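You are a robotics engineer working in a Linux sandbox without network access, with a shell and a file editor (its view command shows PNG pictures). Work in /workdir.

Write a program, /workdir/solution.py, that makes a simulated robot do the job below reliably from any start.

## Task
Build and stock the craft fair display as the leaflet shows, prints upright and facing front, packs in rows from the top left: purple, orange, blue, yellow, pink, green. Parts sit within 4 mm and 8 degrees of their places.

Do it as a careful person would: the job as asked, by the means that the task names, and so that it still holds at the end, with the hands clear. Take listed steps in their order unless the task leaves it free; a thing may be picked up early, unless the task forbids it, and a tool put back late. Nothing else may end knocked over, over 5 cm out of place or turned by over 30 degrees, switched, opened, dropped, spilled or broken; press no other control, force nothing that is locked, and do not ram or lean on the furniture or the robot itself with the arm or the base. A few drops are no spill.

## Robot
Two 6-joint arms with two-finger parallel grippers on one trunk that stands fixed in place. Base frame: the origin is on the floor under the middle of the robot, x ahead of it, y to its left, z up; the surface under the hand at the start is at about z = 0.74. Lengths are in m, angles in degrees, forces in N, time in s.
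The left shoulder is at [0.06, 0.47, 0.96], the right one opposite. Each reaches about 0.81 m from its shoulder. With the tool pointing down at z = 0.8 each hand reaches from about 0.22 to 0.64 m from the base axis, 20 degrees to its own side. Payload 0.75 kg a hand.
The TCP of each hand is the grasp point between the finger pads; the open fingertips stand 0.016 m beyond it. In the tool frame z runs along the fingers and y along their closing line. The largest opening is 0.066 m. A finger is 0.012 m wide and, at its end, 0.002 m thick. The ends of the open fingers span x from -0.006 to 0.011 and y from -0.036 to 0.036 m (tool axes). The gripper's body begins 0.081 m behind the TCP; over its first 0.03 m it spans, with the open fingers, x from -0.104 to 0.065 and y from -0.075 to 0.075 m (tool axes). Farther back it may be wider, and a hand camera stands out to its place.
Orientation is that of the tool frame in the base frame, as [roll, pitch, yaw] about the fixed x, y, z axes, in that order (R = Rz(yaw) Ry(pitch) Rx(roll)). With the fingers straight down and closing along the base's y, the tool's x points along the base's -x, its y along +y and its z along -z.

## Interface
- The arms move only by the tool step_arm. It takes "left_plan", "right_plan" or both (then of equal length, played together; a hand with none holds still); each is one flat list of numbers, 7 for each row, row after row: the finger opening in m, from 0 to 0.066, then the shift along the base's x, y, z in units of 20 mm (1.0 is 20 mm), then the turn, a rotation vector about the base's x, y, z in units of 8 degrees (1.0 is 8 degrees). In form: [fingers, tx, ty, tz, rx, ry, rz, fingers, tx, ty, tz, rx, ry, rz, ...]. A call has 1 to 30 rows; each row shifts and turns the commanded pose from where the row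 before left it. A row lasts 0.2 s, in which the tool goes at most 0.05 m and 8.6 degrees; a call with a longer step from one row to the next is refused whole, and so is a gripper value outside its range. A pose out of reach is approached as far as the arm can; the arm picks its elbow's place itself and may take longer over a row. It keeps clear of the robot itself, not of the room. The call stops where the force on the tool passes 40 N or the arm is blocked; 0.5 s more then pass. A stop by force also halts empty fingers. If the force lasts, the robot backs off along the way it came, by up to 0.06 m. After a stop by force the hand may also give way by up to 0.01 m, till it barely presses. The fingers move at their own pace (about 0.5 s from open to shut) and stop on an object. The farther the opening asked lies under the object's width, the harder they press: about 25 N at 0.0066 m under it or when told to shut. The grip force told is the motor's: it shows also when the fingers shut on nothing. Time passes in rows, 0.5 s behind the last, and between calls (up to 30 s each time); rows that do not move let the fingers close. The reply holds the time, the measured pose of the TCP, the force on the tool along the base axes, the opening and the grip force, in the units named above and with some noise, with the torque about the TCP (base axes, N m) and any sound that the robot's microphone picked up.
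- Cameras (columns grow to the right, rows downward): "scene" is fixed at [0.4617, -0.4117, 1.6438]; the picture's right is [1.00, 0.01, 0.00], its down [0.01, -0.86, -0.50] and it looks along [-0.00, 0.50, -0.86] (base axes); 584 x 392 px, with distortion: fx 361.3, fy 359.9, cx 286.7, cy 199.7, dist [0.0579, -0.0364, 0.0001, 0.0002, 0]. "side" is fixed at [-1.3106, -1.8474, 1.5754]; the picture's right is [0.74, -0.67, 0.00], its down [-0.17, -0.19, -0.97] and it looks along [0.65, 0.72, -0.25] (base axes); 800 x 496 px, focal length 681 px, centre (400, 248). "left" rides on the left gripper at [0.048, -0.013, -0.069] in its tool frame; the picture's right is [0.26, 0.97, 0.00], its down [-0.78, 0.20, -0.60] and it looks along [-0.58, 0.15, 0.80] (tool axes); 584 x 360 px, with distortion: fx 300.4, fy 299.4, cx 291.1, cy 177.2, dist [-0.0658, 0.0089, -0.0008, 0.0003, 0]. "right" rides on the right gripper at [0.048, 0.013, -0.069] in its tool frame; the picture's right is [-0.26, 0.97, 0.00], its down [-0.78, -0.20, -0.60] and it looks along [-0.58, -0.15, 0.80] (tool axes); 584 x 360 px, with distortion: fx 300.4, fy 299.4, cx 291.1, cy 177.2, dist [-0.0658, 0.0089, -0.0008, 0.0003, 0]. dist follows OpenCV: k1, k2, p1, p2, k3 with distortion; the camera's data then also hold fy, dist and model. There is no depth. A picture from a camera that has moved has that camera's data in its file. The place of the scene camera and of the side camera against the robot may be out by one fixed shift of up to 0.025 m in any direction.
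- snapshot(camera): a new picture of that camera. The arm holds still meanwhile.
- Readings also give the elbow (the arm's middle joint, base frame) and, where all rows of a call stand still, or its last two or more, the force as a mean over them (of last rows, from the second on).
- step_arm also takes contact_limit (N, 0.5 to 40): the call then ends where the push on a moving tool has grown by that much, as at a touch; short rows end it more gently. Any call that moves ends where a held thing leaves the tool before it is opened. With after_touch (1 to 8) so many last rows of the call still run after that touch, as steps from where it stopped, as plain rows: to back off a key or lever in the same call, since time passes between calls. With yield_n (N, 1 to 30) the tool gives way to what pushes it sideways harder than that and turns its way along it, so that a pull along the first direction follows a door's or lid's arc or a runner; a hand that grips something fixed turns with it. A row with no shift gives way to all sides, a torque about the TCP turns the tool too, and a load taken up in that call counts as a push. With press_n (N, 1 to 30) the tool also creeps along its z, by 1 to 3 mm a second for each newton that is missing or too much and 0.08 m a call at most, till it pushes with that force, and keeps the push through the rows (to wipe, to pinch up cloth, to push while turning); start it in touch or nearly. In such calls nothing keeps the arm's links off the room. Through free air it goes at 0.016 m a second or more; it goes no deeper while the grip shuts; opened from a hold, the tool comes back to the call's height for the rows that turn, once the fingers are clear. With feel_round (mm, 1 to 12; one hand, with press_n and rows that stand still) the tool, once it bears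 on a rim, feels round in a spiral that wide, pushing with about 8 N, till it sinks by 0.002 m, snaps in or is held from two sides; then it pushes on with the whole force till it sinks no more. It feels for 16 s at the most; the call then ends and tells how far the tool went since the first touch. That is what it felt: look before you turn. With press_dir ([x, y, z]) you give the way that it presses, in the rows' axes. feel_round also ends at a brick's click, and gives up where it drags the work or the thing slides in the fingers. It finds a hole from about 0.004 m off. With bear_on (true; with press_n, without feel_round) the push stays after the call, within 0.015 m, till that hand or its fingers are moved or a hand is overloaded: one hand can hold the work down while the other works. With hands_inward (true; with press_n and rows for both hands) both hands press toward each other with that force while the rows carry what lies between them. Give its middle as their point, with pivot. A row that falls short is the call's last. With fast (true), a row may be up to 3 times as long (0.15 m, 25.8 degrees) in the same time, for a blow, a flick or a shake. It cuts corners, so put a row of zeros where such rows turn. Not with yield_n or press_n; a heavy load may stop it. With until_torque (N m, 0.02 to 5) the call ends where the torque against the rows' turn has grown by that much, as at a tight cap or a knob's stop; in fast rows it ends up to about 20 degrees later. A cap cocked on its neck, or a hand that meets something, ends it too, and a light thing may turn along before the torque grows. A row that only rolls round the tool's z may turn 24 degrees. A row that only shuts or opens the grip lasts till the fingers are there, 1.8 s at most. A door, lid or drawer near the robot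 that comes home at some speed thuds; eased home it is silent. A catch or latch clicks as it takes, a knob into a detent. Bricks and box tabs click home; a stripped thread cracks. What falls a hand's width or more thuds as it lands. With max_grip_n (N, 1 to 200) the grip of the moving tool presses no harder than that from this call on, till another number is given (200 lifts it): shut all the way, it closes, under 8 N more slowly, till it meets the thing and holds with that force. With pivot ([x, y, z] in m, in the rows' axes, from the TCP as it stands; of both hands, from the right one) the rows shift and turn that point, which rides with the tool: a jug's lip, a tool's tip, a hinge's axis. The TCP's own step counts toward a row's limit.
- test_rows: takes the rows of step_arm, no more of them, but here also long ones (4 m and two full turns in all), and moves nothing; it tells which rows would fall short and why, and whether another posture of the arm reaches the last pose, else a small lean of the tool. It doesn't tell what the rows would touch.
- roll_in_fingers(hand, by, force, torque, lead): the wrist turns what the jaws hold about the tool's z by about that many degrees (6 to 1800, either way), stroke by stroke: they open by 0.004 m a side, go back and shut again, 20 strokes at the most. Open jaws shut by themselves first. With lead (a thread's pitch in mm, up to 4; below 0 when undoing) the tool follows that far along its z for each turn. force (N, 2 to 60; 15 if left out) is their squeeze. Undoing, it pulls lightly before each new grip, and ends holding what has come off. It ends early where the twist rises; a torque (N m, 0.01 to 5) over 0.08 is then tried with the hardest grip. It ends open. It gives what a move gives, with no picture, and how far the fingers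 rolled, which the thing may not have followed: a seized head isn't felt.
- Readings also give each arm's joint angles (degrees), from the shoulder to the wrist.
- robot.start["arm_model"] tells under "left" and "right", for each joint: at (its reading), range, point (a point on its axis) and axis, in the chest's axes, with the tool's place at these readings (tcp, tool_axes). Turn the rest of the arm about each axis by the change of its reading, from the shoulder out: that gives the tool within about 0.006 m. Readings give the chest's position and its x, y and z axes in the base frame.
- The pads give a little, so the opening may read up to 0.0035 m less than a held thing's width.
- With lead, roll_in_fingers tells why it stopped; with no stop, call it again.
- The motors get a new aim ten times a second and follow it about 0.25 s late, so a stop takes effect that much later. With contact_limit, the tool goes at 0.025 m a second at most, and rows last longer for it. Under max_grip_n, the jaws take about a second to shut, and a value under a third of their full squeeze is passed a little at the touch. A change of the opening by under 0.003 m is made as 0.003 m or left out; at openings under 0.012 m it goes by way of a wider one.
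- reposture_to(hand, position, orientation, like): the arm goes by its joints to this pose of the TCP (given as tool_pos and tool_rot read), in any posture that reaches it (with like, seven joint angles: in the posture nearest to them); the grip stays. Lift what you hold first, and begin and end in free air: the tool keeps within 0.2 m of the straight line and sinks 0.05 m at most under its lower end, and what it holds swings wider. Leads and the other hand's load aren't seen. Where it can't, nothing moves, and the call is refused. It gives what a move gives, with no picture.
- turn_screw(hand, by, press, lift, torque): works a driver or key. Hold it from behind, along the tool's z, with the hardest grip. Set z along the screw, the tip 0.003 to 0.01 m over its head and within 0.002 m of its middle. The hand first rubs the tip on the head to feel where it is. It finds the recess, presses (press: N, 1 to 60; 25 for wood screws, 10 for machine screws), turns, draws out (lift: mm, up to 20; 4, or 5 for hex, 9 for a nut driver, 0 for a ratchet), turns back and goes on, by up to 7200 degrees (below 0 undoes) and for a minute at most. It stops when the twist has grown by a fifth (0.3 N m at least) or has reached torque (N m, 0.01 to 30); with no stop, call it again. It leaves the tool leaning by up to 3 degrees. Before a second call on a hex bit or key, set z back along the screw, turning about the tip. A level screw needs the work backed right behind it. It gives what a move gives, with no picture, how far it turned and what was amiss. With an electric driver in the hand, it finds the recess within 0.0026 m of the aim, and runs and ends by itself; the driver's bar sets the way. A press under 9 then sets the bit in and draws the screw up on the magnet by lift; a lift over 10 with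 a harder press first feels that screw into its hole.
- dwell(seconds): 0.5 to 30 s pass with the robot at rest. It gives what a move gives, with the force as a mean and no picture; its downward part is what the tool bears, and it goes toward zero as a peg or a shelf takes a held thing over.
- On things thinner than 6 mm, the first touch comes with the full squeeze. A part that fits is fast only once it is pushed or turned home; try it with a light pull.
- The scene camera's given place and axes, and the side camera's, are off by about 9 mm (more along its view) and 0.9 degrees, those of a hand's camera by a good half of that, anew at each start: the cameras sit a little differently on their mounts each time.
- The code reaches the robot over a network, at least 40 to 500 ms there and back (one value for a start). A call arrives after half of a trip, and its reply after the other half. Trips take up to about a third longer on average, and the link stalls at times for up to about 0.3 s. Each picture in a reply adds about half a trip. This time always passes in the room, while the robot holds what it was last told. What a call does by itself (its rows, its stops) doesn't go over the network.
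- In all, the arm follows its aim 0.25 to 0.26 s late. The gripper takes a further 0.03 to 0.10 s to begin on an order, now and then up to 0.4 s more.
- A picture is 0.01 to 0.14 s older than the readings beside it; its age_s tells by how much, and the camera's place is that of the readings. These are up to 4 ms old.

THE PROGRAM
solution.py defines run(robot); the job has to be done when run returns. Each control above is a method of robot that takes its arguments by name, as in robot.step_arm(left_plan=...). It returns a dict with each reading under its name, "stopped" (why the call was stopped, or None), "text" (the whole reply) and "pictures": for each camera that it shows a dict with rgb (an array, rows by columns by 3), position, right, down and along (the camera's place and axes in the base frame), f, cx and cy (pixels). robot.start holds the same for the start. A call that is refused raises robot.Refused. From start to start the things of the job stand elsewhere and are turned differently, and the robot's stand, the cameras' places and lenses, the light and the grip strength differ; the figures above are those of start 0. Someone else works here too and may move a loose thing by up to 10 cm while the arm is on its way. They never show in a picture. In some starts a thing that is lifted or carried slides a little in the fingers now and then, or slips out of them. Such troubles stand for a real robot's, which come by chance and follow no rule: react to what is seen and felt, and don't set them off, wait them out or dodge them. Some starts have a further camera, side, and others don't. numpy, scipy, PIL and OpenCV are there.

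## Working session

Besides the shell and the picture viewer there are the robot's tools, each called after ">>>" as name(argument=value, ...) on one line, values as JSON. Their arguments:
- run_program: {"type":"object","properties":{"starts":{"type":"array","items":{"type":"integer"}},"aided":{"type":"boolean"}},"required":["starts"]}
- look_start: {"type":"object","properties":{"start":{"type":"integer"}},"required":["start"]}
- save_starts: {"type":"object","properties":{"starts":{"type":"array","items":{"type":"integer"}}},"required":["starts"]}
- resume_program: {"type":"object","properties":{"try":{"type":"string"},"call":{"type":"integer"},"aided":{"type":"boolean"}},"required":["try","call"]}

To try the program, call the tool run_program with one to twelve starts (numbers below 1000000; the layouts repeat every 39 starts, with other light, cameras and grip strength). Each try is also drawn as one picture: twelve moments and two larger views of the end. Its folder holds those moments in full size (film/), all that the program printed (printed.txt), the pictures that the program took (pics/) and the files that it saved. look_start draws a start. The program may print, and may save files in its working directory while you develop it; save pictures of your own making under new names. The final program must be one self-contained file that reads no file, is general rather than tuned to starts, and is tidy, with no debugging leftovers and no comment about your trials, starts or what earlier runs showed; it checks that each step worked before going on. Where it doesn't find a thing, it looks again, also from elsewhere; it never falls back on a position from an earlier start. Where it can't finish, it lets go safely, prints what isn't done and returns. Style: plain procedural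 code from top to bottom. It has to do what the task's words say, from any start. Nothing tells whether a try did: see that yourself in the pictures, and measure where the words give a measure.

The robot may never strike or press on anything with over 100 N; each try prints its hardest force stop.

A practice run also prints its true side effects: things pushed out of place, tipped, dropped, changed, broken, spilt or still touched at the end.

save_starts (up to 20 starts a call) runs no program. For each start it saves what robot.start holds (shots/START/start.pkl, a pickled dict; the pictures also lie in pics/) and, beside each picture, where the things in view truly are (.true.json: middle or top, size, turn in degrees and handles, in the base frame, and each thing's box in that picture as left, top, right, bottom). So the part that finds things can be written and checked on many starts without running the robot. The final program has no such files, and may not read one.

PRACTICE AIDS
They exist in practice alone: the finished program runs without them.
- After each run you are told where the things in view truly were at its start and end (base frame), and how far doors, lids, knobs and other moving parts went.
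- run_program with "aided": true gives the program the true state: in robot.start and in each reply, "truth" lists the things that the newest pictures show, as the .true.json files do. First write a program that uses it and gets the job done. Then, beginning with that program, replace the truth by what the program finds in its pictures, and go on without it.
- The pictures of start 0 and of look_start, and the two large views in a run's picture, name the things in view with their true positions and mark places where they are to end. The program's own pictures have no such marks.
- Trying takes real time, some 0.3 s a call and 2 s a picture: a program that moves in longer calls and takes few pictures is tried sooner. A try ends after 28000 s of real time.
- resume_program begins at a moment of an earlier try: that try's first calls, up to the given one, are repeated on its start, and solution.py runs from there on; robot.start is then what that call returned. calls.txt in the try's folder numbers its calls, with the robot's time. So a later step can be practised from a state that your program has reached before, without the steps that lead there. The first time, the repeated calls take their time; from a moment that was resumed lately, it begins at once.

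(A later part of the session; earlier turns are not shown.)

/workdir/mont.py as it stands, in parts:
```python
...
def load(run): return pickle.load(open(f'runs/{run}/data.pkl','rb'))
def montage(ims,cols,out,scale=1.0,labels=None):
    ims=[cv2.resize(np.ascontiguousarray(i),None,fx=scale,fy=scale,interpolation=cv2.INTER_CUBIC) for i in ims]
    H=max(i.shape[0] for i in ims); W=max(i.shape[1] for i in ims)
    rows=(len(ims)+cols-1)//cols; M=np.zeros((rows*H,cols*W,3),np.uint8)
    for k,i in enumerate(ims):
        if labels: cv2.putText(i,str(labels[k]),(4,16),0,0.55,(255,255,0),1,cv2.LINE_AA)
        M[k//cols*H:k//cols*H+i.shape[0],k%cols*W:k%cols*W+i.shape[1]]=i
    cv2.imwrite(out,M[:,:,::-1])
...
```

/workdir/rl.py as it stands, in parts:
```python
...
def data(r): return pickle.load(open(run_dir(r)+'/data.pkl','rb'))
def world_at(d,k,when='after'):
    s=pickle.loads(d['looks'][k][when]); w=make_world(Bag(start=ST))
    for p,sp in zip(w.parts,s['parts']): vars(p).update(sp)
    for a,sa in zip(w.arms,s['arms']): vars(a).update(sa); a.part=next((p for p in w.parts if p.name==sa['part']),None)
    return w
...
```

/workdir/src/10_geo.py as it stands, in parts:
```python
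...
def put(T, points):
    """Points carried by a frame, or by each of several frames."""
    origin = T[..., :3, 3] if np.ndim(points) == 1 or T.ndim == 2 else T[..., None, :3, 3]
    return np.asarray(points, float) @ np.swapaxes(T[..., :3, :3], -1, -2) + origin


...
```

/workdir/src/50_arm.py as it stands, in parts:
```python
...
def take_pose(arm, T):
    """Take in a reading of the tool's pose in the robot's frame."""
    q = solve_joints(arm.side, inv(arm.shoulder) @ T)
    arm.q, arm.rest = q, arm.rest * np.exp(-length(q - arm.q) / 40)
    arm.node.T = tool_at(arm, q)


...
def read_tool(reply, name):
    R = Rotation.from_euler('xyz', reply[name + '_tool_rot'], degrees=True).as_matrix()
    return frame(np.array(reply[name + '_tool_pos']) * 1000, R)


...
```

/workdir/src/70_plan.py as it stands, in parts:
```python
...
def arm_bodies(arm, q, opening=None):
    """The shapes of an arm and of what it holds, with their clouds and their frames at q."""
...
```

>>> run_program(starts=[0,1,2,3])

```text
start 0: the program ran to its end; ended at 27 s after 18 calls; force stops 0; side effects: none; picture: runs/014_start0/film.png
truly, at the start (base frame, m): stepped side middle [0.511, -0.099, 0.831], turned -90.0 degrees; stepped side middle [0.511, -0.147, 0.831], turned -90.0 degrees; slotted shelf middle [0.332, 0.396, 0.759], turned -97.0 degrees; slotted shelf middle [0.435, 0.418, 0.759], turned -90.0 degrees; slotted shelf middle [0.607, 0.356, 0.759], turned 90.0 degrees; navy sign middle [0.58, 0.416, 0.782], turned -90.0 degrees; pink sticker pack middle [0.57, -0.209, 0.781], turned -90.0 degrees; green sticker pack middle [0.38, -0.287, 0.781], turned -90.0 degrees; blue sticker pack middle [0.57, -0.287, 0.781], turned -90.0 degrees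; yellow sticker pack middle [0.475, -0.209, 0.781], turned -90.0 degrees; purple sticker pack middle [0.38, -0.209, 0.781], turned -90.0 degrees; orange sticker pack middle [0.475, -0.287, 0.781], turned -90.0 degrees; price tag middle [0.365, 0.236, 0.78], turned -90.0 degrees; purple tester spray middle [0.307, 0.189, 0.799], turned -157.0 degrees; display base middle [0.495, 0.106, 0.755], turned -90.0 degrees; display board middle [0.465, 0.106, 0.752], turned -90.0 degrees
truly, at the end (base frame, m): stepped side middle [0.511, -0.099, 0.831], turned -90.0 degrees; stepped side middle [0.511, -0.147, 0.831], turned -90.0 degrees; slotted shelf middle [0.332, 0.396, 0.759], turned -97.0 degrees; slotted shelf middle [0.435, 0.418, 0.759], turned -90.0 degrees; slotted shelf middle [0.607, 0.356, 0.759], turned 90.0 degrees; navy sign middle [0.58, 0.416, 0.782], turned -90.0 degrees; pink sticker pack middle [0.57, -0.209, 0.781], turned -90.0 degrees; green sticker pack middle [0.38, -0.287, 0.781], turned -90.0 degrees; blue sticker pack middle [0.57, -0.287, 0.781], turned -90.0 degrees; yellow sticker pack middle [0.475, -0.209, 0.781], turned -90.0 degrees; purple sticker pack middle [0.38, -0.209, 0.781], turned -90.0 degrees; orange sticker pack middle [0.475, -0.287, 0.781], turned -90.0 degrees; price tag middle [0.365, 0.236, 0.78], turned -90.0 degrees; purple tester spray middle [0.307, 0.189, 0.799], turned -157.0 degrees
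stopped: stopped in row 7 (left hand): the arm was blocked; the commanded pose is now the measured one
Not done: left side, right side, bottom shelf, middle shelf, top shelf, sign, purple pack, orange pack, blue pack, yellow pack, pink pack, green pack, tester spray, price tag
sim 27 s, real 42 s, cpu 6 s, from 23:34:48, calls 18, done 0

start 1: the program ran to its end; ended at 715 s after 372 calls; force stops 0; side effects: none; picture: runs/014_start1/film.png
truly, at the start (base frame, m): stepped side middle [0.511, -0.149, 0.831], turned -90.0 degrees; stepped side middle [0.511, -0.197, 0.831], turned -90.0 degrees; slotted shelf middle [0.38, 0.37, 0.759], turned -88.0 degrees; slotted shelf middle [0.435, 0.368, 0.759], turned -90.0 degrees; slotted shelf middle [0.49, 0.366, 0.759], turned -92.0 degrees; navy sign middle [0.58, 0.366, 0.782], turned -90.0 degrees; pink sticker pack middle [0.57, -0.259, 0.781], turned -90.0 degrees; green sticker pack middle [0.38, -0.337, 0.781], turned -90.0 degrees; blue sticker pack middle [0.57, -0.337, 0.781], turned -90.0 degrees; yellow sticker pack middle [0.475, -0.259, 0.781], turned -90.0 degrees; purple sticker pack middle [0.38, -0.259, 0.781], turned -90.0 degrees; orange sticker pack middle [0.475, -0.337, 0.781], turned -90.0 degrees; price tag middle [0.365, 0.186, 0.78], turned -90.0 degrees; purple tester spray middle [0.344, -0.214, 0.799], turned 93.0 degrees; display base middle [0.495, 0.056, 0.755], turned -90.0 degrees; display board middle [0.465, 0.056, 0.752], turned -90.0 degrees
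truly, at the end (base frame, m): stepped side middle [0.496, 0.141, 0.831], turned -90.0 degrees; stepped side middle [0.496, -0.029, 0.831], turned -90.0 degrees; slotted shelf middle [0.523, 0.057, 0.828], turned -90.0 degrees; slotted shelf middle [0.486, 0.056, 0.804], turned -90.0 degrees; slotted shelf middle [0.447, 0.056, 0.78], turned -90.0 degrees; navy sign middle [0.555, 0.056, 0.908], turned -90.0 degrees; pink sticker pack middle [0.447, 0.095, 0.808], turned -90.0 degrees; green sticker pack middle [0.447, 0.017, 0.808], turned -90.0 degrees; blue sticker pack middle [0.486, 0.095, 0.832], turned -90.0 degrees; yellow sticker pack middle [0.486, 0.017, 0.832], turned -90.0 degrees; purple sticker pack middle [0.523, 0.096, 0.856], turned -90.0 degrees; orange sticker pack middle [0.523, 0.018, 0.856], turned -90.0 degrees; price tag middle [0.447, 0.196, 0.78], turned -90.0 degrees; purple tester spray middle [0.453, -0.093, 0.803], turned -91.0 degrees
middle shelf: the shelf 2 is not seen where it was
The display is built and stocked.
sim 715 s, real 1404 s, cpu 103 s, from 23:34:50, calls 372, done 14

start 2: the program ran to its end; ended at 346 s after 127 calls; force stops 0; side effects: none; picture: runs/014_start2/film.png
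truly, at the start (base frame, m): stepped side middle [0.511, -0.149, 0.831], turned -90.0 degrees; stepped side middle [0.511, -0.197, 0.831], turned -90.0 degrees; slotted shelf middle [0.38, 0.37, 0.759], turned -88.0 degrees; slotted shelf middle [0.325, 0.27, 0.759], turned -95.0 degrees; slotted shelf middle [0.469, 0.467, 0.759], turned -103.0 degrees; navy sign middle [0.58, 0.366, 0.782], turned -90.0 degrees; pink sticker pack middle [0.57, -0.259, 0.781], turned -90.0 degrees; green sticker pack middle [0.38, -0.337, 0.781], turned -90.0 degrees; blue sticker pack middle [0.57, -0.337, 0.781], turned -90.0 degrees; yellow sticker pack middle [0.475, -0.259, 0.781], turned -90.0 degrees; purple sticker pack middle [0.38, -0.259, 0.781], turned -90.0 degrees; orange sticker pack middle [0.475, -0.337, 0.781], turned -90.0 degrees; price tag middle [0.365, 0.186, 0.78], turned -90.0 degrees; purple tester spray middle [0.354, 0.05, 0.799], turned -18.0 degrees; display board middle [0.465, 0.056, 0.752], turned -90.0 degrees; display base middle [0.495, 0.056, 0.755], turned -90.0 degrees
truly, at the end (base frame, m): stepped side middle [0.496, 0.139, 0.832], turned -90.0 degrees; stepped side middle [0.483, -0.112, 0.765], turned 83.0 degrees; slotted shelf middle [0.449, 0.053, 0.78], turned -90.0 degrees; slotted shelf middle [0.325, 0.27, 0.759], turned -95.0 degrees; slotted shelf middle [0.469, 0.467, 0.759], turned -103.0 degrees; navy sign middle [0.58, 0.366, 0.782], turned -90.0 degrees; pink sticker pack middle [0.57, -0.259, 0.781], turned -90.0 degrees; green sticker pack middle [0.38, -0.337, 0.781], turned -90.0 degrees; blue sticker pack middle [0.57, -0.337, 0.781], turned -90.0 degrees; yellow sticker pack middle [0.475, -0.259, 0.781],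 turned -90.0 degrees; purple sticker pack middle [0.38, -0.259, 0.781], turned -90.0 degrees; orange sticker pack middle [0.475, -0.337, 0.781], turned -90.0 degrees; price tag middle [0.365, 0.186, 0.78], turned -90.0 degrees; purple tester spray middle [0.353, 0.05, 0.799], turned -16.0 degrees
truly, parts that move: top stock chest drawer slides from 0 (shut) to 343 (open) mm: 0 at the start, 0 to 0 on the way, 0 at the end
middle shelf: no way to take the part
Not done: right side, middle shelf, top shelf, sign, purple pack, orange pack, blue pack, yellow pack, pink pack, green pack, tester spray, price tag
sim 345 s, real 641 s, cpu 104 s, from 23:34:49, calls 127, done 2

start 3: the program ran to its end; ended at 30 s after 18 calls; force stops 0; side effects: none; picture: runs/014_start3/film.png
truly, at the start (base frame, m): stepped side middle [0.511, -0.149, 0.831], turned -90.0 degrees; stepped side middle [0.511, -0.197, 0.831], turned -90.0 degrees; slotted shelf middle [0.341, 0.382, 0.759], turned 113.0 degrees; slotted shelf middle [0.435, 0.368, 0.759], turned -90.0 degrees; slotted shelf middle [0.49, 0.366, 0.759], turned -92.0 degrees; navy sign middle [0.58, 0.366, 0.782], turned -90.0 degrees; pink sticker pack middle [0.57, -0.259, 0.781], turned -90.0 degrees; green sticker pack middle [0.38, -0.337, 0.781], turned -90.0 degrees; blue sticker pack middle [0.57, -0.337, 0.781], turned -90.0 degrees; yellow sticker pack middle [0.475, -0.259, 0.781], turned -90.0 degrees; purple sticker pack middle [0.38, -0.259, 0.781], turned -90.0 degrees; orange sticker pack middle [0.475, -0.337, 0.781], turned -90.0 degrees; price tag middle [0.365, 0.186, 0.78], turned -90.0 degrees; purple tester spray middle [0.317, -0.085, 0.799], turned -83.0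 degrees; display board middle [0.465, 0.056, 0.752], turned -90.0 degrees; display base middle [0.495, 0.056, 0.755], turned -90.0 degrees
truly, at the end (base frame, m): stepped side middle [0.511, -0.149, 0.831], turned -90.0 degrees; stepped side middle [0.511, -0.197, 0.831], turned -90.0 degrees; slotted shelf middle [0.341, 0.382, 0.759], turned 113.0 degrees; slotted shelf middle [0.435, 0.368, 0.759], turned -90.0 degrees; slotted shelf middle [0.49, 0.366, 0.759], turned -92.0 degrees; navy sign middle [0.58, 0.366, 0.782], turned -90.0 degrees; pink sticker pack middle [0.57, -0.259, 0.781], turned -90.0 degrees; green sticker pack middle [0.38, -0.337, 0.781], turned -90.0 degrees; blue sticker pack middle [0.57, -0.337, 0.781], turned -90.0 degrees; yellow sticker pack middle [0.475, -0.259, 0.781], turned -90.0 degrees; purple sticker pack middle [0.38, -0.259, 0.781], turned -90.0 degrees; orange sticker pack middle [0.475, -0.337, 0.781], turned -90.0 degrees; price tag middle [0.365, 0.186, 0.78], turned -90.0 degrees; purple tester spray middle [0.317, -0.085, 0.799], turned -83.0 degrees
stopped: stopped in row 7 (left hand): the arm was blocked; the commanded pose is now the measured one
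Not done: left side, right side, bottom shelf, middle shelf, top shelf, sign, purple pack, orange pack, blue pack, yellow pack, pink pack, green pack, tester spray, price tag
sim 30 s, real 48 s, cpu 6 s, from 23:34:48, calls 18, done 0
```

View /workdir/runs/014_start1/film.png

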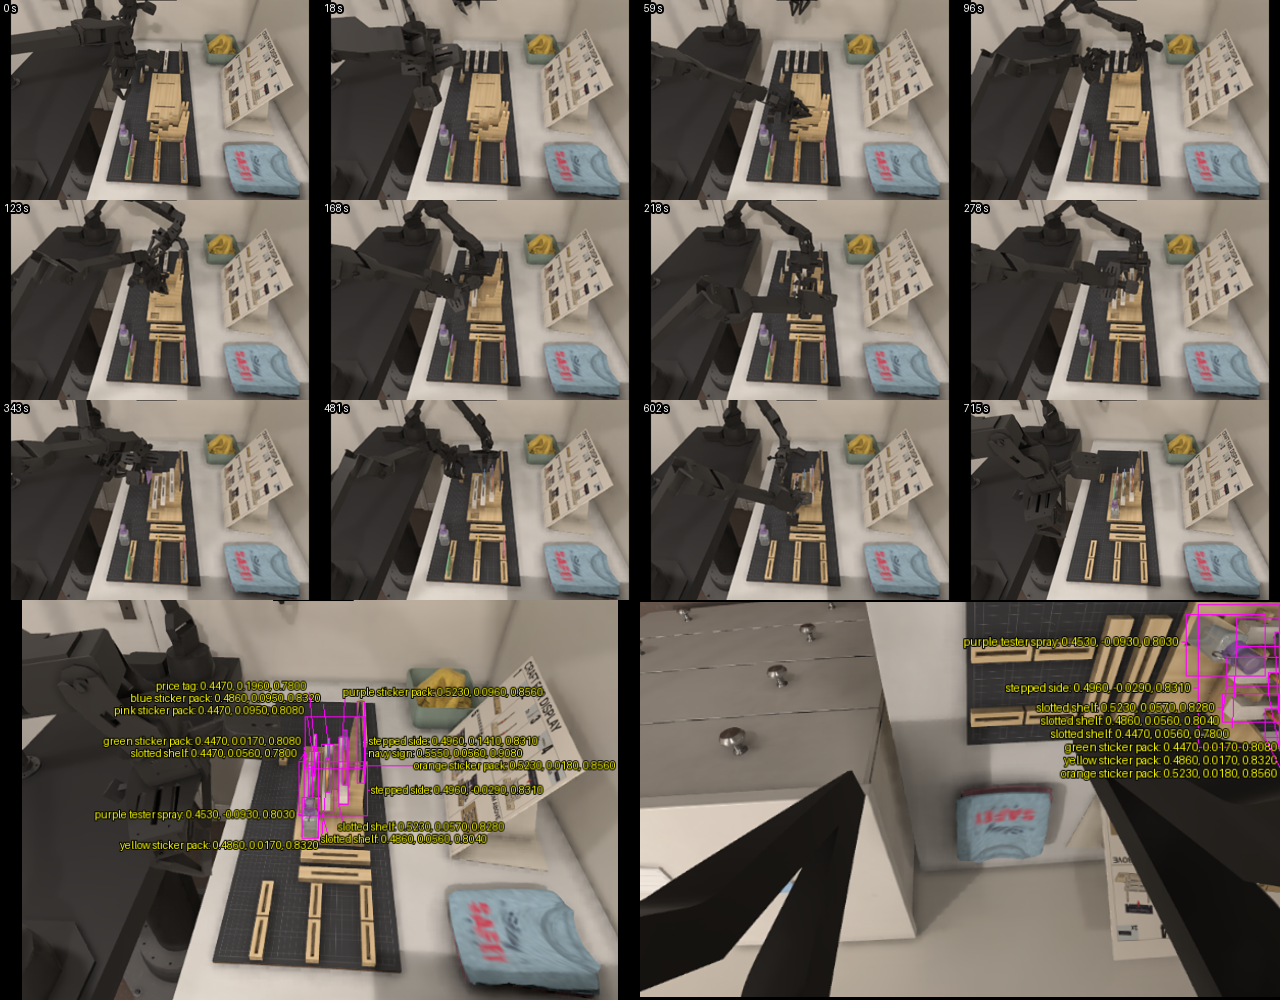

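```bash
cd /workdir; cat runs/014_start0/log.txt | cut -c1-330; echo; cat runs/014_start3/log.txt | cut -c1-330; ls runs/014_start0 runs/014_start0/film
```

```text
   3.9     play n1 l 9 at [ 481.7  380.9 1171.9] miss [-0.6  0.7  9. ] dq [-0.62 -0.48 -0.71  1.69  0.1  -1.27] w 66.1 F [ 5.4 -2.6  3. ]
   3.9     play n1 r 10 at [ 482.1 -378.9 1173. ] miss [-0.2  1.3 10.1] dq [-0.27 -0.26 -1.18  1.38  0.45 -0.95] w 66.1 F [6.  1.  3.2]
   5.3     play n4 l 2 at [ 484.   379.4 1161.9] miss [ 1.7 -0.8 -1. ] dq [ 0.09  0.37 -0.21 -0.09 -0.06 -0.14] w 36.1 F [0.5 1.  2.5]
   5.3     play n4 r 2 at [ 483.5 -379.7 1161.4] miss [ 1.2  0.5 -1.5] dq [-0.34  0.31 -0.1   1.15  0.   -1.16] w 36.1 F [-0.3 -0.4  3.1]
  11.5     play n8 l 19 at [-112.   302.4  299.9] miss [ 0.  -1.  -1.4] dq [ 0.16  0.11  0.2   0.13 -0.19 -0.63] w 66.1 F [ 0.2 -0.5  1.5]
  11.5     play n8 r 20 at [-163.1 -363.3  313. ] miss [-1.2 -1.1 -0.6] dq [-0.02 -0.43  0.58  0.41 -0.4  -1.15] w 66.1 F [ 4.5 -0.3  1.5]
  11.5   look#0 n9 0.3s known 0.93/364 l [ -3.9 -21.6   2.7  -0.    1.8   2.7]
  11.5   look#1 n10 0.5s known 0.88/707 r [ 0.3 21.1 -0.6 -2.9  1.8  1.9]
  15.5     play n11 l 6 at [-115.6  346.6  263.9] miss [ 0.   0.1 -0.3] dq [-0.04  0.    0.08  0.06 -0.07  0.11] w 66.1 F [-4.3 -1.3  0. ]
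  15.5     play n11 r 9 at [-108.7 -277.9  338.7] miss [ 1.9 -3.1 -3.2] dq [-0.25 -0.1   0.63 -0.51 -0.54  0.58] w 66.1 F [-3.6 -2.8 -4. ]
  15.5   look#2 n12 0.2s known 0.90/315 l [ 1.   0.4 -0.1 -0.1 -0.2 -0.3]
  15.5   look#3 n13 0.4s known 0.89/677 r [-3.  -0.8  0.9  0.9 -0.6  0.1]
  19.5     play n14 l 10 at [-103.8  393.3  267.8] miss [-0.3 -1.1  0.3] dq [0.11 0.   0.01 0.13 0.15 0.46] w 66.1 F [-6.6 -2.9 -2.3]
  19.5     play n14 r 6 at [ -34.1 -197.2  299.1] miss [-0.2  1.9 -0.2] dq [ 0.3   0.21 -0.25 -0.6  -0.04  0.73] w 66.1 F [-4.5 -3.7 -0.8]
  19.5   look#4 n15 0.2s known 0.96/303 l [ 0.1 -0.9 -0.5 -0.   0.  -0.1]
  19.5   look#5 n16 0.4s known 0.89/796 r [ 0.1 -0.2 -0.1  0.   0.   0. ]
  22.8   STOPPED stopped in row 7 (left hand): the arm was blocked; the commanded pose is now the measured one clock: 22.8
left_tool_pos: [0.4192, 0.5254, 1.0092]
left_tool_rot: [-143.8, -38.6, -164.0]
left_ft_force: [6.1, 2.7, 0.9]
left_moment: [-0.15, 0.08, -0.06]
left_width: 0.0661
left_grasp_force: 0.0
left_joint angles: [-24.9, 24.0, 0.0, 80.5, 33.7, 114.4, 7.3]
left_elbow: [0.2201, 0.5441, 1.2102]
righ
  22.8     play n17 l 9 at [-73.3 420.  265. ] miss [-10.5 -65.4  -2.3] dq [ 12.81  -7.43   3.68 -14.94  -4.01  -4.36] w 66.1 F [6.1 2.7 0.9]
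  22.8     play n17 r 10 at [ -34.  -265.4  297. ] miss [  9.8  49.5 -24.1] dq [ 11.79   0.56   0.29 -17.14 -16.65  30.04] w 66.1 F [-1.7 -0.7  1.2]
  22.8 GET_CLEAR  real 37
  26.8     play n18 l 11 at [-130.9  300.3  348.4] miss [-1.8  2.4  2.3] dq [-0.28 -0.65  0.2  -0.15  0.05 -0.26] w 66.1 F [ 5.4 -0.4  2.6]
  26.8     play n18 r 16 at [-125.7 -508.3  345.5] miss [ 1.6 -1.  -2.8] dq [-0.28  0.06  0.52  0.09 -0.78  0.6 ] w 66.1 F [6.3 1.9 1.8]
  26.8 left errors [-0.58 -0.39 -0.09  0.01  0.05  0.02  0.11 -0.12 -0.23  1.33  1.12 -2.62 -0.   -0.03 -0.02  0.04 -0.06  0.  ] mount [ 0.69 -2.7  -0.87 -0.24 -0.25 -0.26] board [488.9  100.92 750.15   0.     0.    -0.51]
  26.8 right errors [-0.38  0.09  0.11 -0.   -0.06 -0.02 -0.86 -0.11 -0.14  4.59 -0.44 -2.44 -0.    0.   -0.    0.13  0.23  0.  ] mount [-0.09 -2.46 13.74  0.29 -0.51  0.36] board [491.5  114.56 748.67   0.02  -0.01   0.24]

   4.3     play n1 l 11 at [ 480.4  381.3 1171.6] miss [-1.9  1.1  8.7] dq [-0.88 -0.73 -0.42  2.41  0.09 -2.19] w 66.1 F [ 4.7 -1.7  3.2]
   4.3     play n1 r 12 at [ 481.1 -384.9 1174.4] miss [-1.2 -4.7 11.5] dq [-0.41 -0.74 -0.91 -0.51  0.44  0.16] w 66.1 F [5.5 1.3 4.7]
   6.2     play n4 l 2 at [ 483.8  380.1 1161.8] miss [ 1.5 -0.1 -1.1] dq [-0.09  0.4  -0.32  0.2   0.22 -0.27] w 36.0 F [-0.7  1.   1.5]
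   6.2     play n4 r 2 at [ 484.1 -376.3 1157.6] miss [ 1.8  3.9 -5.3] dq [ 0.71  0.64  0.16 -0.76 -0.29  1.  ] w 36.0 F [0.1 0.  3.5]
  12.4     play n8 l 18 at [-129.9  307.5  286.7] miss [ 0.   0.4 -4.8] dq [-0.09  0.63  0.33  0.05 -0.09 -0.4 ] w 66.1 F [3.9 0.1 0.9]
  12.4     play n8 r 17 at [-226.9 -289.3  298.7] miss [2.3 1.7 0.6] dq [-0.37  0.36  0.43  3.5  -0.91 -3.81] w 66.1 F [2.5 2.4 2.6]
  12.4   look#0 n9 0.3s known 0.89/345 l [ 1.   2.  -0.2  0.9 -0.3  1.3]
  12.4   look#1 n10 0.5s known 0.88/585 r [-1.8  5.6 -8.  -3.4 -0.   2.5]
  16.0     play n11 l 5 at [-104.1  371.8  268.2] miss [-1.  -1.8  1.8] dq [ 0.28 -0.5   0.12 -0.   -0.09  0.19] w 66.1 F [ 0.8 -0.7  2.2]
  16.0     play n11 r 5 at [-185.1 -279.4  309.3] miss [ 2.3 -3.1 -5. ] dq [-0.35  0.29  0.39 -0.66 -0.31  0.52] w 66.1 F [-3.1 -1.8 -1.8]
  16.0   look#2 n12 0.2s known 0.93/350 l [ 0.1 -0.5 -0.1 -0.  -0.1 -0. ]
  16.0   look#3 n13 0.4s known 0.86/574 r [ 1.5 -0.1  0.5  0.   0.4 -0.2]
  20.3     play n14 l 9 at [-95.8 364.2 254.8] miss [ 1.1 -0.6  3. ] dq [ 0.14 -0.27  0.12  1.5  -0.36 -1.53] w 66.1 F [4.  1.3 0.6]
  20.3     play n14 r 8 at [ -80.9 -303.2  342.6] miss [-0.7  0.5  2.5] dq [ 0.33 -0.32 -0.1  -0.65 -0.17  0.67] w 66.1 F [-5.2 -1.7 -2.6]
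  20.3   look#4 n15 0.3s known 0.95/459 l [ 0.2  0.5 -0.  -0.  -0.1 -0.1]
  20.3   look#5 n16 0.4s known 0.87/679 r [-0.4 -0.9 -0.   0.1 -0.   0. ]
  24.2   STOPPED stopped in row 7 (left hand): the arm was blocked; the commanded pose is now the measured one clock: 24.2
left_tool_pos: [0.423, 0.4929, 0.9669]
left_tool_rot: [146.2, -60.3, -8.9]
left_ft_force: [1.0, -1.0, -0.5]
left_moment: [-0.15, -0.08, -0.04]
left_width: 0.0661
left_grasp_force: 0.0
left_joint angles: [-33.1, 1.7, 0.0, 132.4, 78.6, 66.2, 68.0]
left_elbow: [0.117, 0.507, 1.258]
right_to
  24.2     play n17 l 7 at [-71.8 439.7 217.9] miss [ -1.8 -19.2  -1.2] dq [ 3.37 -1.88  0.89 -1.31 -2.39  1.67] w 66.1 F [ 1.  -1.  -0.5]
  24.2     play n17 r 6 at [ -74.5 -384.   323.7] miss [-1.   2.9  1.8] dq [ 0.72 -0.31 -0.03 -0.56 -0.4   1.01] w 66.1 F [ 0.6 -0.4  1.5]
  24.2 GET_CLEAR  real 42
  29.9     play n18 l 24 at [-125.3  355.1  349.7] miss [2.9 8.2 3.3] dq [-1.71  0.79 -1.47  0.23  1.48 -0.22] w 66.1 F [ 1.9  0.4 -2.6]
  29.9     play n18 r 16 at [-130.4 -458.7  349.4] miss [-1.6 -1.2  0.4] dq [ 0.67 -0.15  0.   -1.34  0.39  2.05] w 66.1 F [ 0.5  0.1 -3.3]
  29.9 left errors [-0.12  0.19  0.    0.01 -0.1   0.01  0.04  0.05  0.01  0.61 -0.84 -1.51  0.   -0.01  0.04  0.1   0.04  0.  ] mount [ 0.42  0.97 -6.64  0.03 -0.07  0.04] board [498.55  55.39 748.52  -0.04  -0.01   0.2 ]
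  29.9 right errors [-0.19  0.26 -0.04 -0.03 -0.06 -0.   -0.42 -0.18  0.03  2.74 -2.48 -0.32 -0.    0.04  0.01 -0.02  0.01  0.  ] mount [ 0.21  1.61 -2.01  0.27 -0.39  0.18] board [497.21  62.73 748.1   -0.01   0.     0.58]
runs/014_start0:
calls.txt
data.pkl
film
film.png
log.txt
pics
printed.txt
solution.py

runs/014_start0/film:
00_0s.png
01_5s.png
02_5s.png
03_6s.png
04_6s.png
05_11s.png
06_11s.png
07_20s.png
08_20s.png
09_27s.png
10_27s.png
11_27s.png
```

```bash
cd /workdir && cat > m8.py <<'E'
import cv2,sys,glob
from mont import montage
fs=['runs/014_start0/film/07_20s.png','runs/014_start0/film/09_27s.png','start0/pics/000_side.png','start0/pics/000_scene.png']+sorted(glob.glob('runs/014_start0/pics/*left*.png'))[-2:]
print(fs)
ims=[cv2.resize(cv2.imread(f),(700,450))[:,:,::-1] for f in fs]
montage(ims,2,'v/m.png',1)
E
cat mont.py; python m8.py; python - <<'E'
import pickle,sys
sys.path.insert(0,'.')
import types
d=pickle.load(open('runs/014_start0/data.pkl','rb')) if 0 else None
E
cat rl.py
```

```text
import pickle,sys,cv2,numpy as np
def load(run): return pickle.load(open(f'runs/{run}/data.pkl','rb'))
def montage(ims,cols,out,scale=1.0,labels=None):
    ims=[cv2.resize(np.ascontiguousarray(i),None,fx=scale,fy=scale,interpolation=cv2.INTER_CUBIC) for i in ims]
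    H=max(i.shape[0] for i in ims); W=max(i.shape[1] for i in ims)
    rows=(len(ims)+cols-1)//cols; M=np.zeros((rows*H,cols*W,3),np.uint8)
    for k,i in enumerate(ims):
        if labels: cv2.putText(i,str(labels[k]),(4,16),0,0.55,(255,255,0),1,cv2.LINE_AA)
        M[k//cols*H:k//cols*H+i.shape[0],k%cols*W:k%cols*W+i.shape[1]]=i
    cv2.imwrite(out,M[:,:,::-1])
if __name__=='__main__':
    d=load(sys.argv[1]); idx=eval(sys.argv[2]); P=d['pics']
    montage([P[i]['r']['pictures'][P[i]['cam']]['rgb'][::-1,::-1] for i in idx],int(sys.argv[3]),sys.argv[5],float(sys.argv[4]),[f"{i} {P[i]['tag']}" for i in idx])
['runs/014_start0/film/07_20s.png', 'runs/014_start0/film/09_27s.png', 'start0/pics/000_side.png', 'start0/pics/000_scene.png', 'runs/014_start0/pics/014_left.png', 'runs/014_start0/pics/018_left.png']
# helpers for logged runs
exec(open('/workdir/dev.py').read()); exec(src('10','20','30','40','50','60','70','8','90'))
import os
if os.path.exists('/tmp/kinds.pkl') and os.path.getmtime('/tmp/kinds.pkl')>os.path.getmtime('/workdir/src/30_kit.py'): K=pickle.load(open('/tmp/kinds.pkl','rb'))
else: K=part_kinds(); pickle.dump(K,open('/tmp/kinds.pkl','wb'))
part_kinds=lambda:K
ST=pickle.load(open('/workdir/shots/0/start.pkl','rb'))
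def run_dir(r): return sorted(glob.glob(f'/workdir/runs/{r}*'))[0]
def data(r): return pickle.load(open(run_dir(r)+'/data.pkl','rb'))
def world_at(d,k,when='after'):
    s=pickle.loads(d['looks'][k][when]); w=make_world(Bag(start=ST))
    for p,sp in zip(w.parts,s['parts']): vars(p).update(sp)
    for a,sa in zip(w.arms,s['arms']): vars(a).update(sa); a.part=next((p for p in w.parts if p.name==sa['part']),None)
    return w
def pic_view(d,i,w):
    n,name,png,lens,q,width=d['pics'][i]; arm=w.arms[name=='right']
    v=Bag(rgb=cv2.imdecode(png,cv2.IMREAD_COLOR).astype(np.float32),lens=lens,chain=[arm.node,arm.mount],arm=arm,q=q,width=width); v.items=table_items(w)+arm_items(w,arm); return v
def look_views(d,k,when='after'):
    w=world_at(d,k,when); return w,[pic_view(d,i,w) for i in d['looks'][k]['pics']]
if __name__=='__main__' and sys.argv[0].endswith('rl.py'):
    d=data(sys.argv[1]); ims=[];lab=[]
    for k in eval(sys.argv[2]):
        w,vs=look_views(d,k,sys.argv[5] if len(sys.argv)>5 else 'after')
        for v in vs: ims.append(draw(v,float(sys.argv[4]) if len(sys.argv)>4 else 1.3)); lab.append(f'{k} {v.arm.name}')
    montage(ims,int(sys.argv[3]),'/workdir/v/m.png',1,lab)
```

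View /workdir/v/m.png

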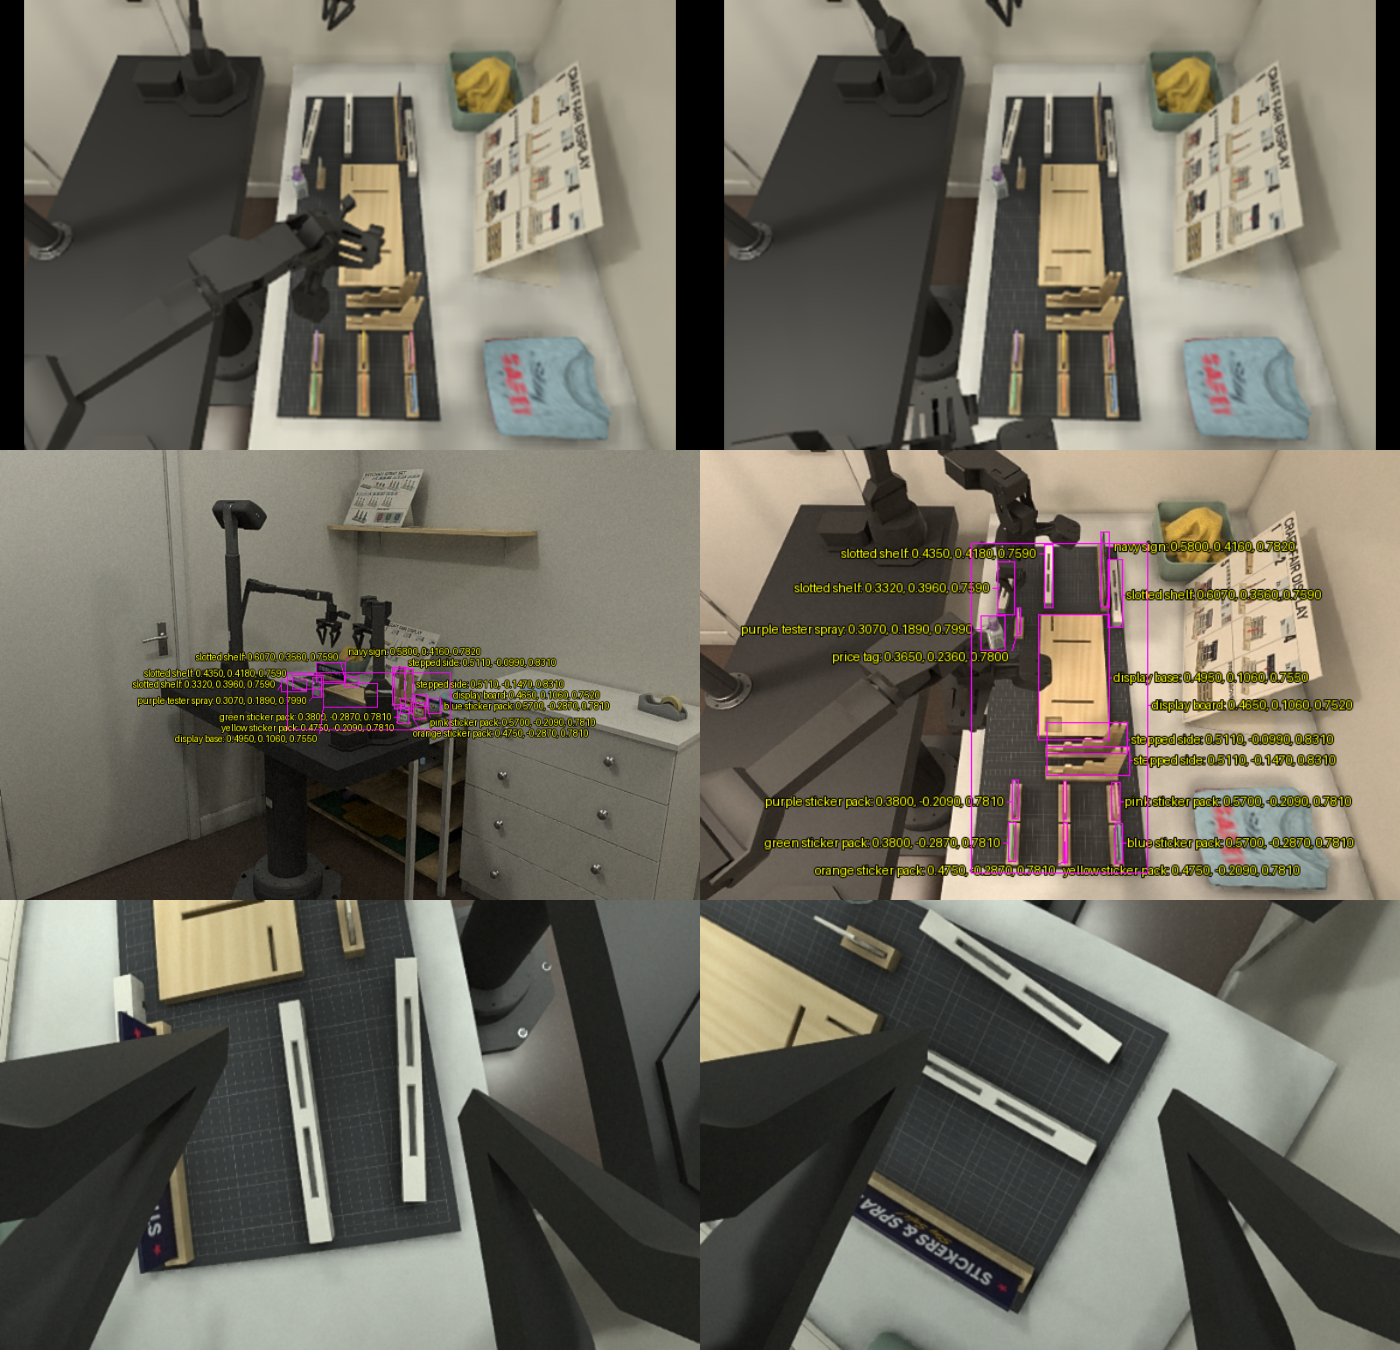

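```bash
cd /workdir && cat > w1.py <<'E'
exec(open('rl.py').read())
for r in ['014_start0','014_start3']:
    d=data(r); w=world_at(d,len(d['looks'])-1)
    rep=[c[2] for c in d['calls'] if c[2].get('stopped')][0]
    a=w.arms[0]; take_pose(a,read_tool(rep,'left'))
    print(r,a.q)
    for (shape,cloud,F),n in zip(arm_bodies(a,a.q),['hand','upper','fore']):
        P=put(F,cloud.bundles.reshape(-1,3)); k=P[:,1].argmax(); print(n,P[k],cloud.bundles.reshape(-1,3)[k])
    print(rep['text'][:1500])
E
python w1.py; sed -n 1,60p dev.py
```

```text
014_start0 [-24.9   23.97  80.46  33.72 114.4    7.35]
hand [-23.11 609.65 382.25] [   0.   40. -225.]
upper [-252.51  494.45  479.93] [ 90.  40. 335.]
fore [  3.25 610.94 412.4 ] [-32.  36. 325.]
clock: 22.8
left_tool_pos: [0.4192, 0.5254, 1.0092]
left_tool_rot: [-143.8, -38.6, -164.0]
left_ft_force: [6.1, 2.7, 0.9]
left_moment: [-0.15, 0.08, -0.06]
left_width: 0.0661
left_grasp_force: 0.0
left_joint angles: [-24.9, 24.0, 0.0, 80.5, 33.7, 114.4, 7.3]
left_elbow: [0.2201, 0.5441, 1.2102]
right_tool_pos: [0.4578, -0.1563, 1.0378]
right_tool_rot: [167.3, -30.5, 91.3]
right_ft_force: [-1.7, -0.7, 1.2]
right_moment: [-0.08, 0.09, 0.06]
right_width: 0.0661
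right_grasp_force: 0.1
right_joint angles: [31.0, 11.4, 0.0, 85.7, 22.4, 57.7, 115.2]
right_elbow: [0.1609, -0.409, 1.2421]
left joints allow a turn about the tool's z of: [180.0, -160.0]
right joints allow a turn about the tool's z of: [60.0, -290.0]
the left forearm leant on something, up to 18 N
chest position: [-0.0001, -0.0002, 0.9599]
chest axes: [[1.0, 0.0, 0.0], [0.0, 1.0, 0.0], [0.0, 0.0, 1.0]]
stops so far: 1
stopped in row 7 (left hand): the arm was blocked; the commanded pose is now the measured one
014_start3 [-33.11   1.72 132.41  78.57  66.14  68.13]
hand [-190.3   616.27  301.51] [  -0.  -40. -225.]
upper [-374.41  503.82  543.97] [ 90.  40. 335.]
fore [-184.37  621.99  306.29] [-32.  36. 325.]
clock: 24.2
left_tool_pos: [0.423, 0.4929, 0.9669]
left_tool_rot: [146.2, -60.3, -8.9]
left_ft_force: [1.0, -1.0, -0.5]
left_moment: [-0.15, -0.08, -0.04]
left_width: 0.0661
left_grasp_force: 0.0
left_joint angles: [-33.1, 1.7, 0.0, 132.4, 78.6, 66.2, 68.0]
left_elbow: [0.117, 0.507, 1.258]
right_tool_pos: [0.4181, -0.3243, 1.0639]
right_tool_rot: [157.5, -31.0, 93.9]
right_ft_force: [0.6, -0.4, 1.5]
right_moment: [-0.04, 0.13, 0.11]
right_width: 0.0661
right_grasp_force: 0.1
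right_joint angles: [9.0, -12.2, 0.0, 110.6, 31.4, 57.7, 90.0]
right_elbow: [0.055, -0.4709, 1.266]
left joints allow a turn about the tool's z of: [240.0, -100.0]
right joints allow a turn about the tool's z of: [80.0, -260.0]
the left forearm leant on something, up to 18 N
chest position: [-0.0002, -0.0002, 0.96]
chest axes: [[1.0, 0.0001, 0.0001], [-0.0001, 1.0, 0.0001], [-0.0001, -0.0001, 1.0]]
stops so far: 1
stopped in row 7 (left hand): the arm was blocked; the commanded pose is now the measured one
import pickle,json,time,glob,sys
import numpy as np
np.set_printoptions(precision=2,suppress=True,linewidth=200)
def src(*names):
    return ''.join(open(f).read() for n in names for f in sorted(glob.glob(f'/workdir/src/{n}*.py')))
from mont import montage,load
def draw(view,scale=2,names=None,crop=None,flip=True):
    im=cv2.resize(np.clip(view.rgb,0,255).astype(np.uint8),None,fx=scale,fy=scale,interpolation=cv2.INTER_CUBIC)
    ch=[k for k,it in enumerate(view.items) if len(it.shape.p) and (names is None or it.name in names)]
    s=edge_samples(view,ch,3)
    if len(s.p):
        wh,we=edge_candidates(view,s,3,2); ok=(we*np.exp(-.5*(wh/.5)**2)).sum(1)>.1
        for p,o in zip(s.pixel,ok):
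            x,y=((p+.5)*scale-.5); cv2.circle(im,(int(x*16),int(y*16)),14,(0,255,0) if o else (255,0,0),-1,cv2.LINE_AA,4)
    if flip: im=im[::-1,::-1]
    if crop: im=im[int(crop[1]*scale):int(crop[3]*scale),int(crop[0]*scale):int(crop[2]*scale)]
    return np.ascontiguousarray(im)
def camT(p): 
    U,_,V=np.linalg.svd(np.c_[p['right'],p['down'],p['along']]); return frame(np.array(p['position'])*1000,U@V)
def rectify(view,origin,u,v,w,h,res):
    a,b=np.meshgrid(np.arange(w*res)/res,np.arange(h*res)/res)
    P=np.array(origin)+a[...,None]*np.array(u)+b[...,None]*np.array(v)
    pc=put(inv(chain_frame(view.chain)),P); px=project(view,pc).astype(np.float32)
    im=cv2.remap(view.rgb,px[...,0],px[...,1],cv2.INTER_CUBIC); im[pc[...,2]<10]=0
    return np.clip(im,0,255).astype(np.uint8)
def ticks(im,u0,du,v0,dv,res,stepmm=10):
    im=np.ascontiguousarray(im);H,W=im.shape[:2]
    for k in range(-1000,1000,stepmm):
        x=(k-u0)/du*res
        if 0<=x<W: 
            cv2.putText(im,str(k),(int(x)+2,12),0,.38,(255,255,0),1)
            for j in range(-1000,1000,stepmm):
                y=(j-v0)/dv*res
                if 0<=y<H: cv2.drawMarker(im,(int(round(x)),int(round(y))),(0,255,255),cv2.MARKER_CROSS,5,1)
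        y=(k-v0)/dv*res
        if 0<=y<H: cv2.putText(im,str(k),(2,int(y)-2),0,.38,(255,255,0),1)
    return im
```

```bash
cd /workdir && python - <<'E'
import cv2,glob
from mont import montage
import pickle
ims=[];lab=[]
for s in range(39):
    st=pickle.load(open(f'shots/{s}/start.pkl','rb'))
    if 'side' in st['pictures']:
        ims.append(st['pictures']['side']['rgb']); lab.append(s)
print(lab)
montage(ims[:4],2,'v/m.png',1,lab)
E
```

```text
[0, 1, 2, 3, 4, 5, 6, 7, 8, 9, 10, 11, 12, 13, 14, 15, 16, 17, 18, 19, 20, 21, 22, 23, 24, 25, 26, 27, 28, 29, 30, 31, 32, 33, 34, 35, 36, 37, 38]
```

View /workdir/v/m.png

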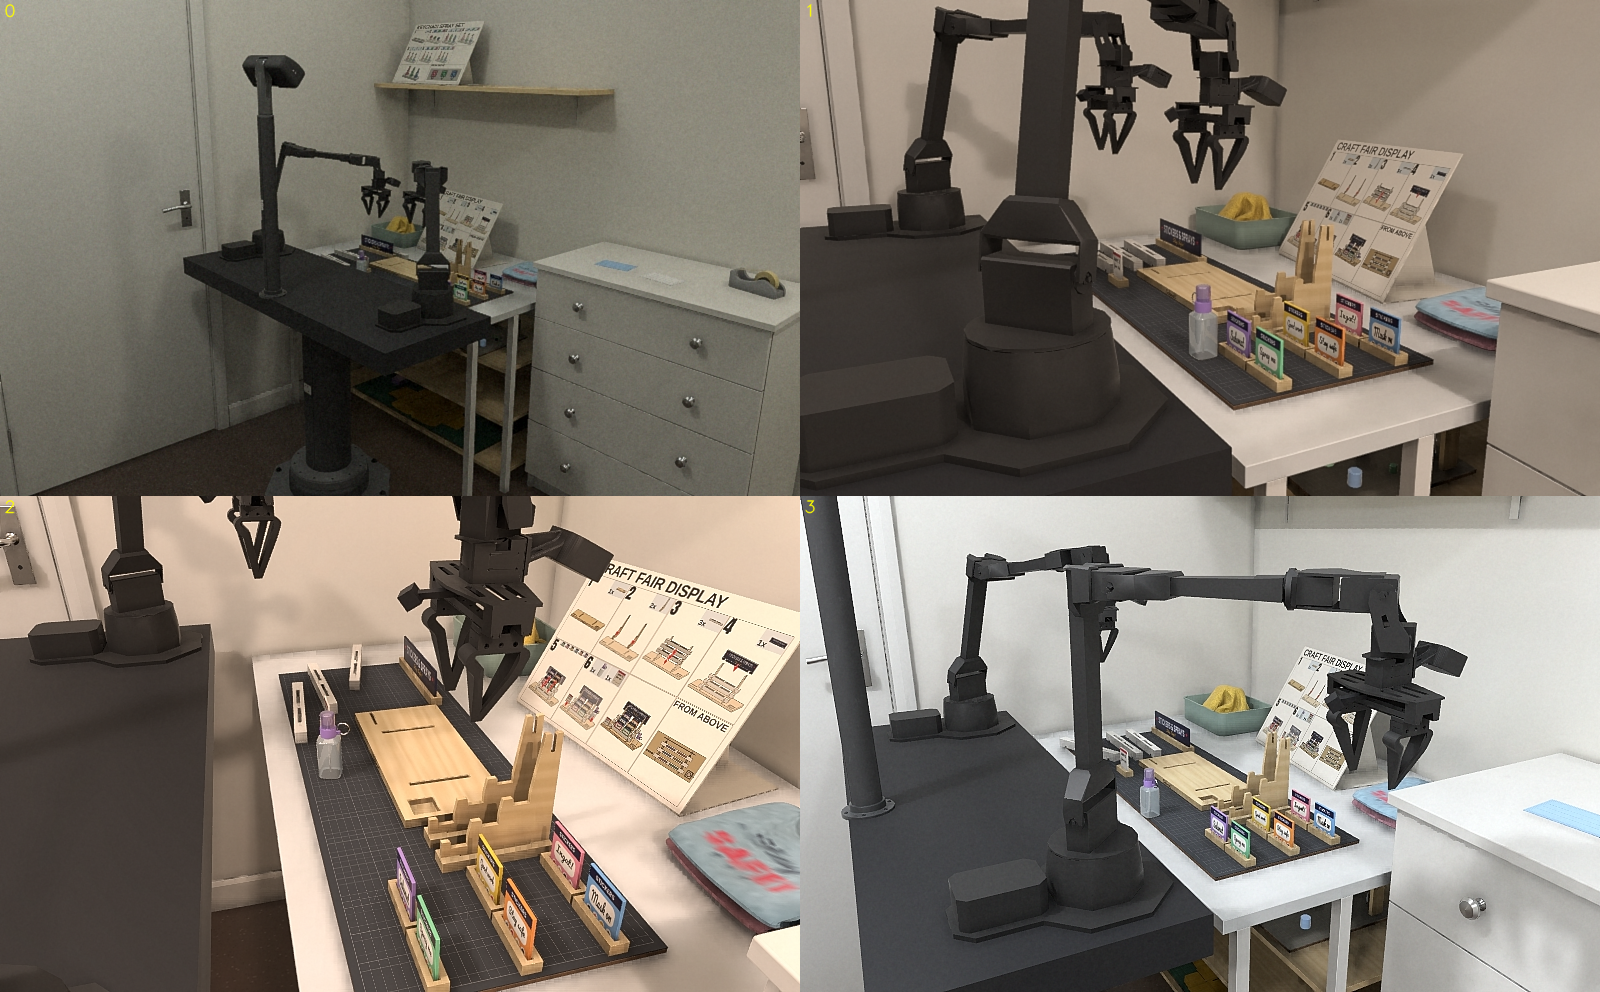

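```bash
cd /workdir && cat > w2.py <<'E'
exec(open('rl.py').read())
def board_of(s):
    t=json.load(open(glob.glob(f'shots/{s}/pics/*scene*.true.json')[0]))
    t=t if isinstance(t,list) else t.get('things',t)
    return t
print(str(board_of(0))[:300])
E
python w2.py; sed -n 1,40p d4.py
```

```text
[{'name': 'stepped side', 'centre': [0.511, -0.099, 0.831], 'size': [0.006, 0.141, 0.161], 'yaw': -90.0, 'tilt': 0, 'foot_top_z': [0.751, 0.912], 'box': [289, 237, 356, 264]}, {'name': 'stepped side', 'centre': [0.511, -0.147, 0.831], 'size': [0.006, 0.141, 0.161], 'yaw': -90.0, 'tilt': 0, 'foot_top
exec(open('rl.py').read())
# board finding on the start pictures
for s in eval(sys.argv[1]):
    st=pickle.load(open(f'shots/{s}/start.pkl','rb')); w=make_world(Bag(start=st)); t=time.time()
    d=json.load(open(glob.glob(f'/workdir/shots/{s}/pics/*scene*.true.json')[0])); d=d if isinstance(d,list) else d.get('things',d)
    b=[t for t in d if t['name']=='display base']; b=np.array(b[0]['centre'])*1000 if b else np.zeros(3)
    v=scene_view(w,st['pictures']['scene']); ok=find_board(w,[v]); a=w.arms[0]
    m=fit([v],v.items[-1].chain[:1],known_names(w),0)
    print(s,ok,(to_six(a.shoulder@inv(a.base))-[b[0],b[1],748,0,0,0]).round(1),'%.2f/%d'%share_found(m,['mat','base']),'%.1fs'%(time.time()-t))
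```

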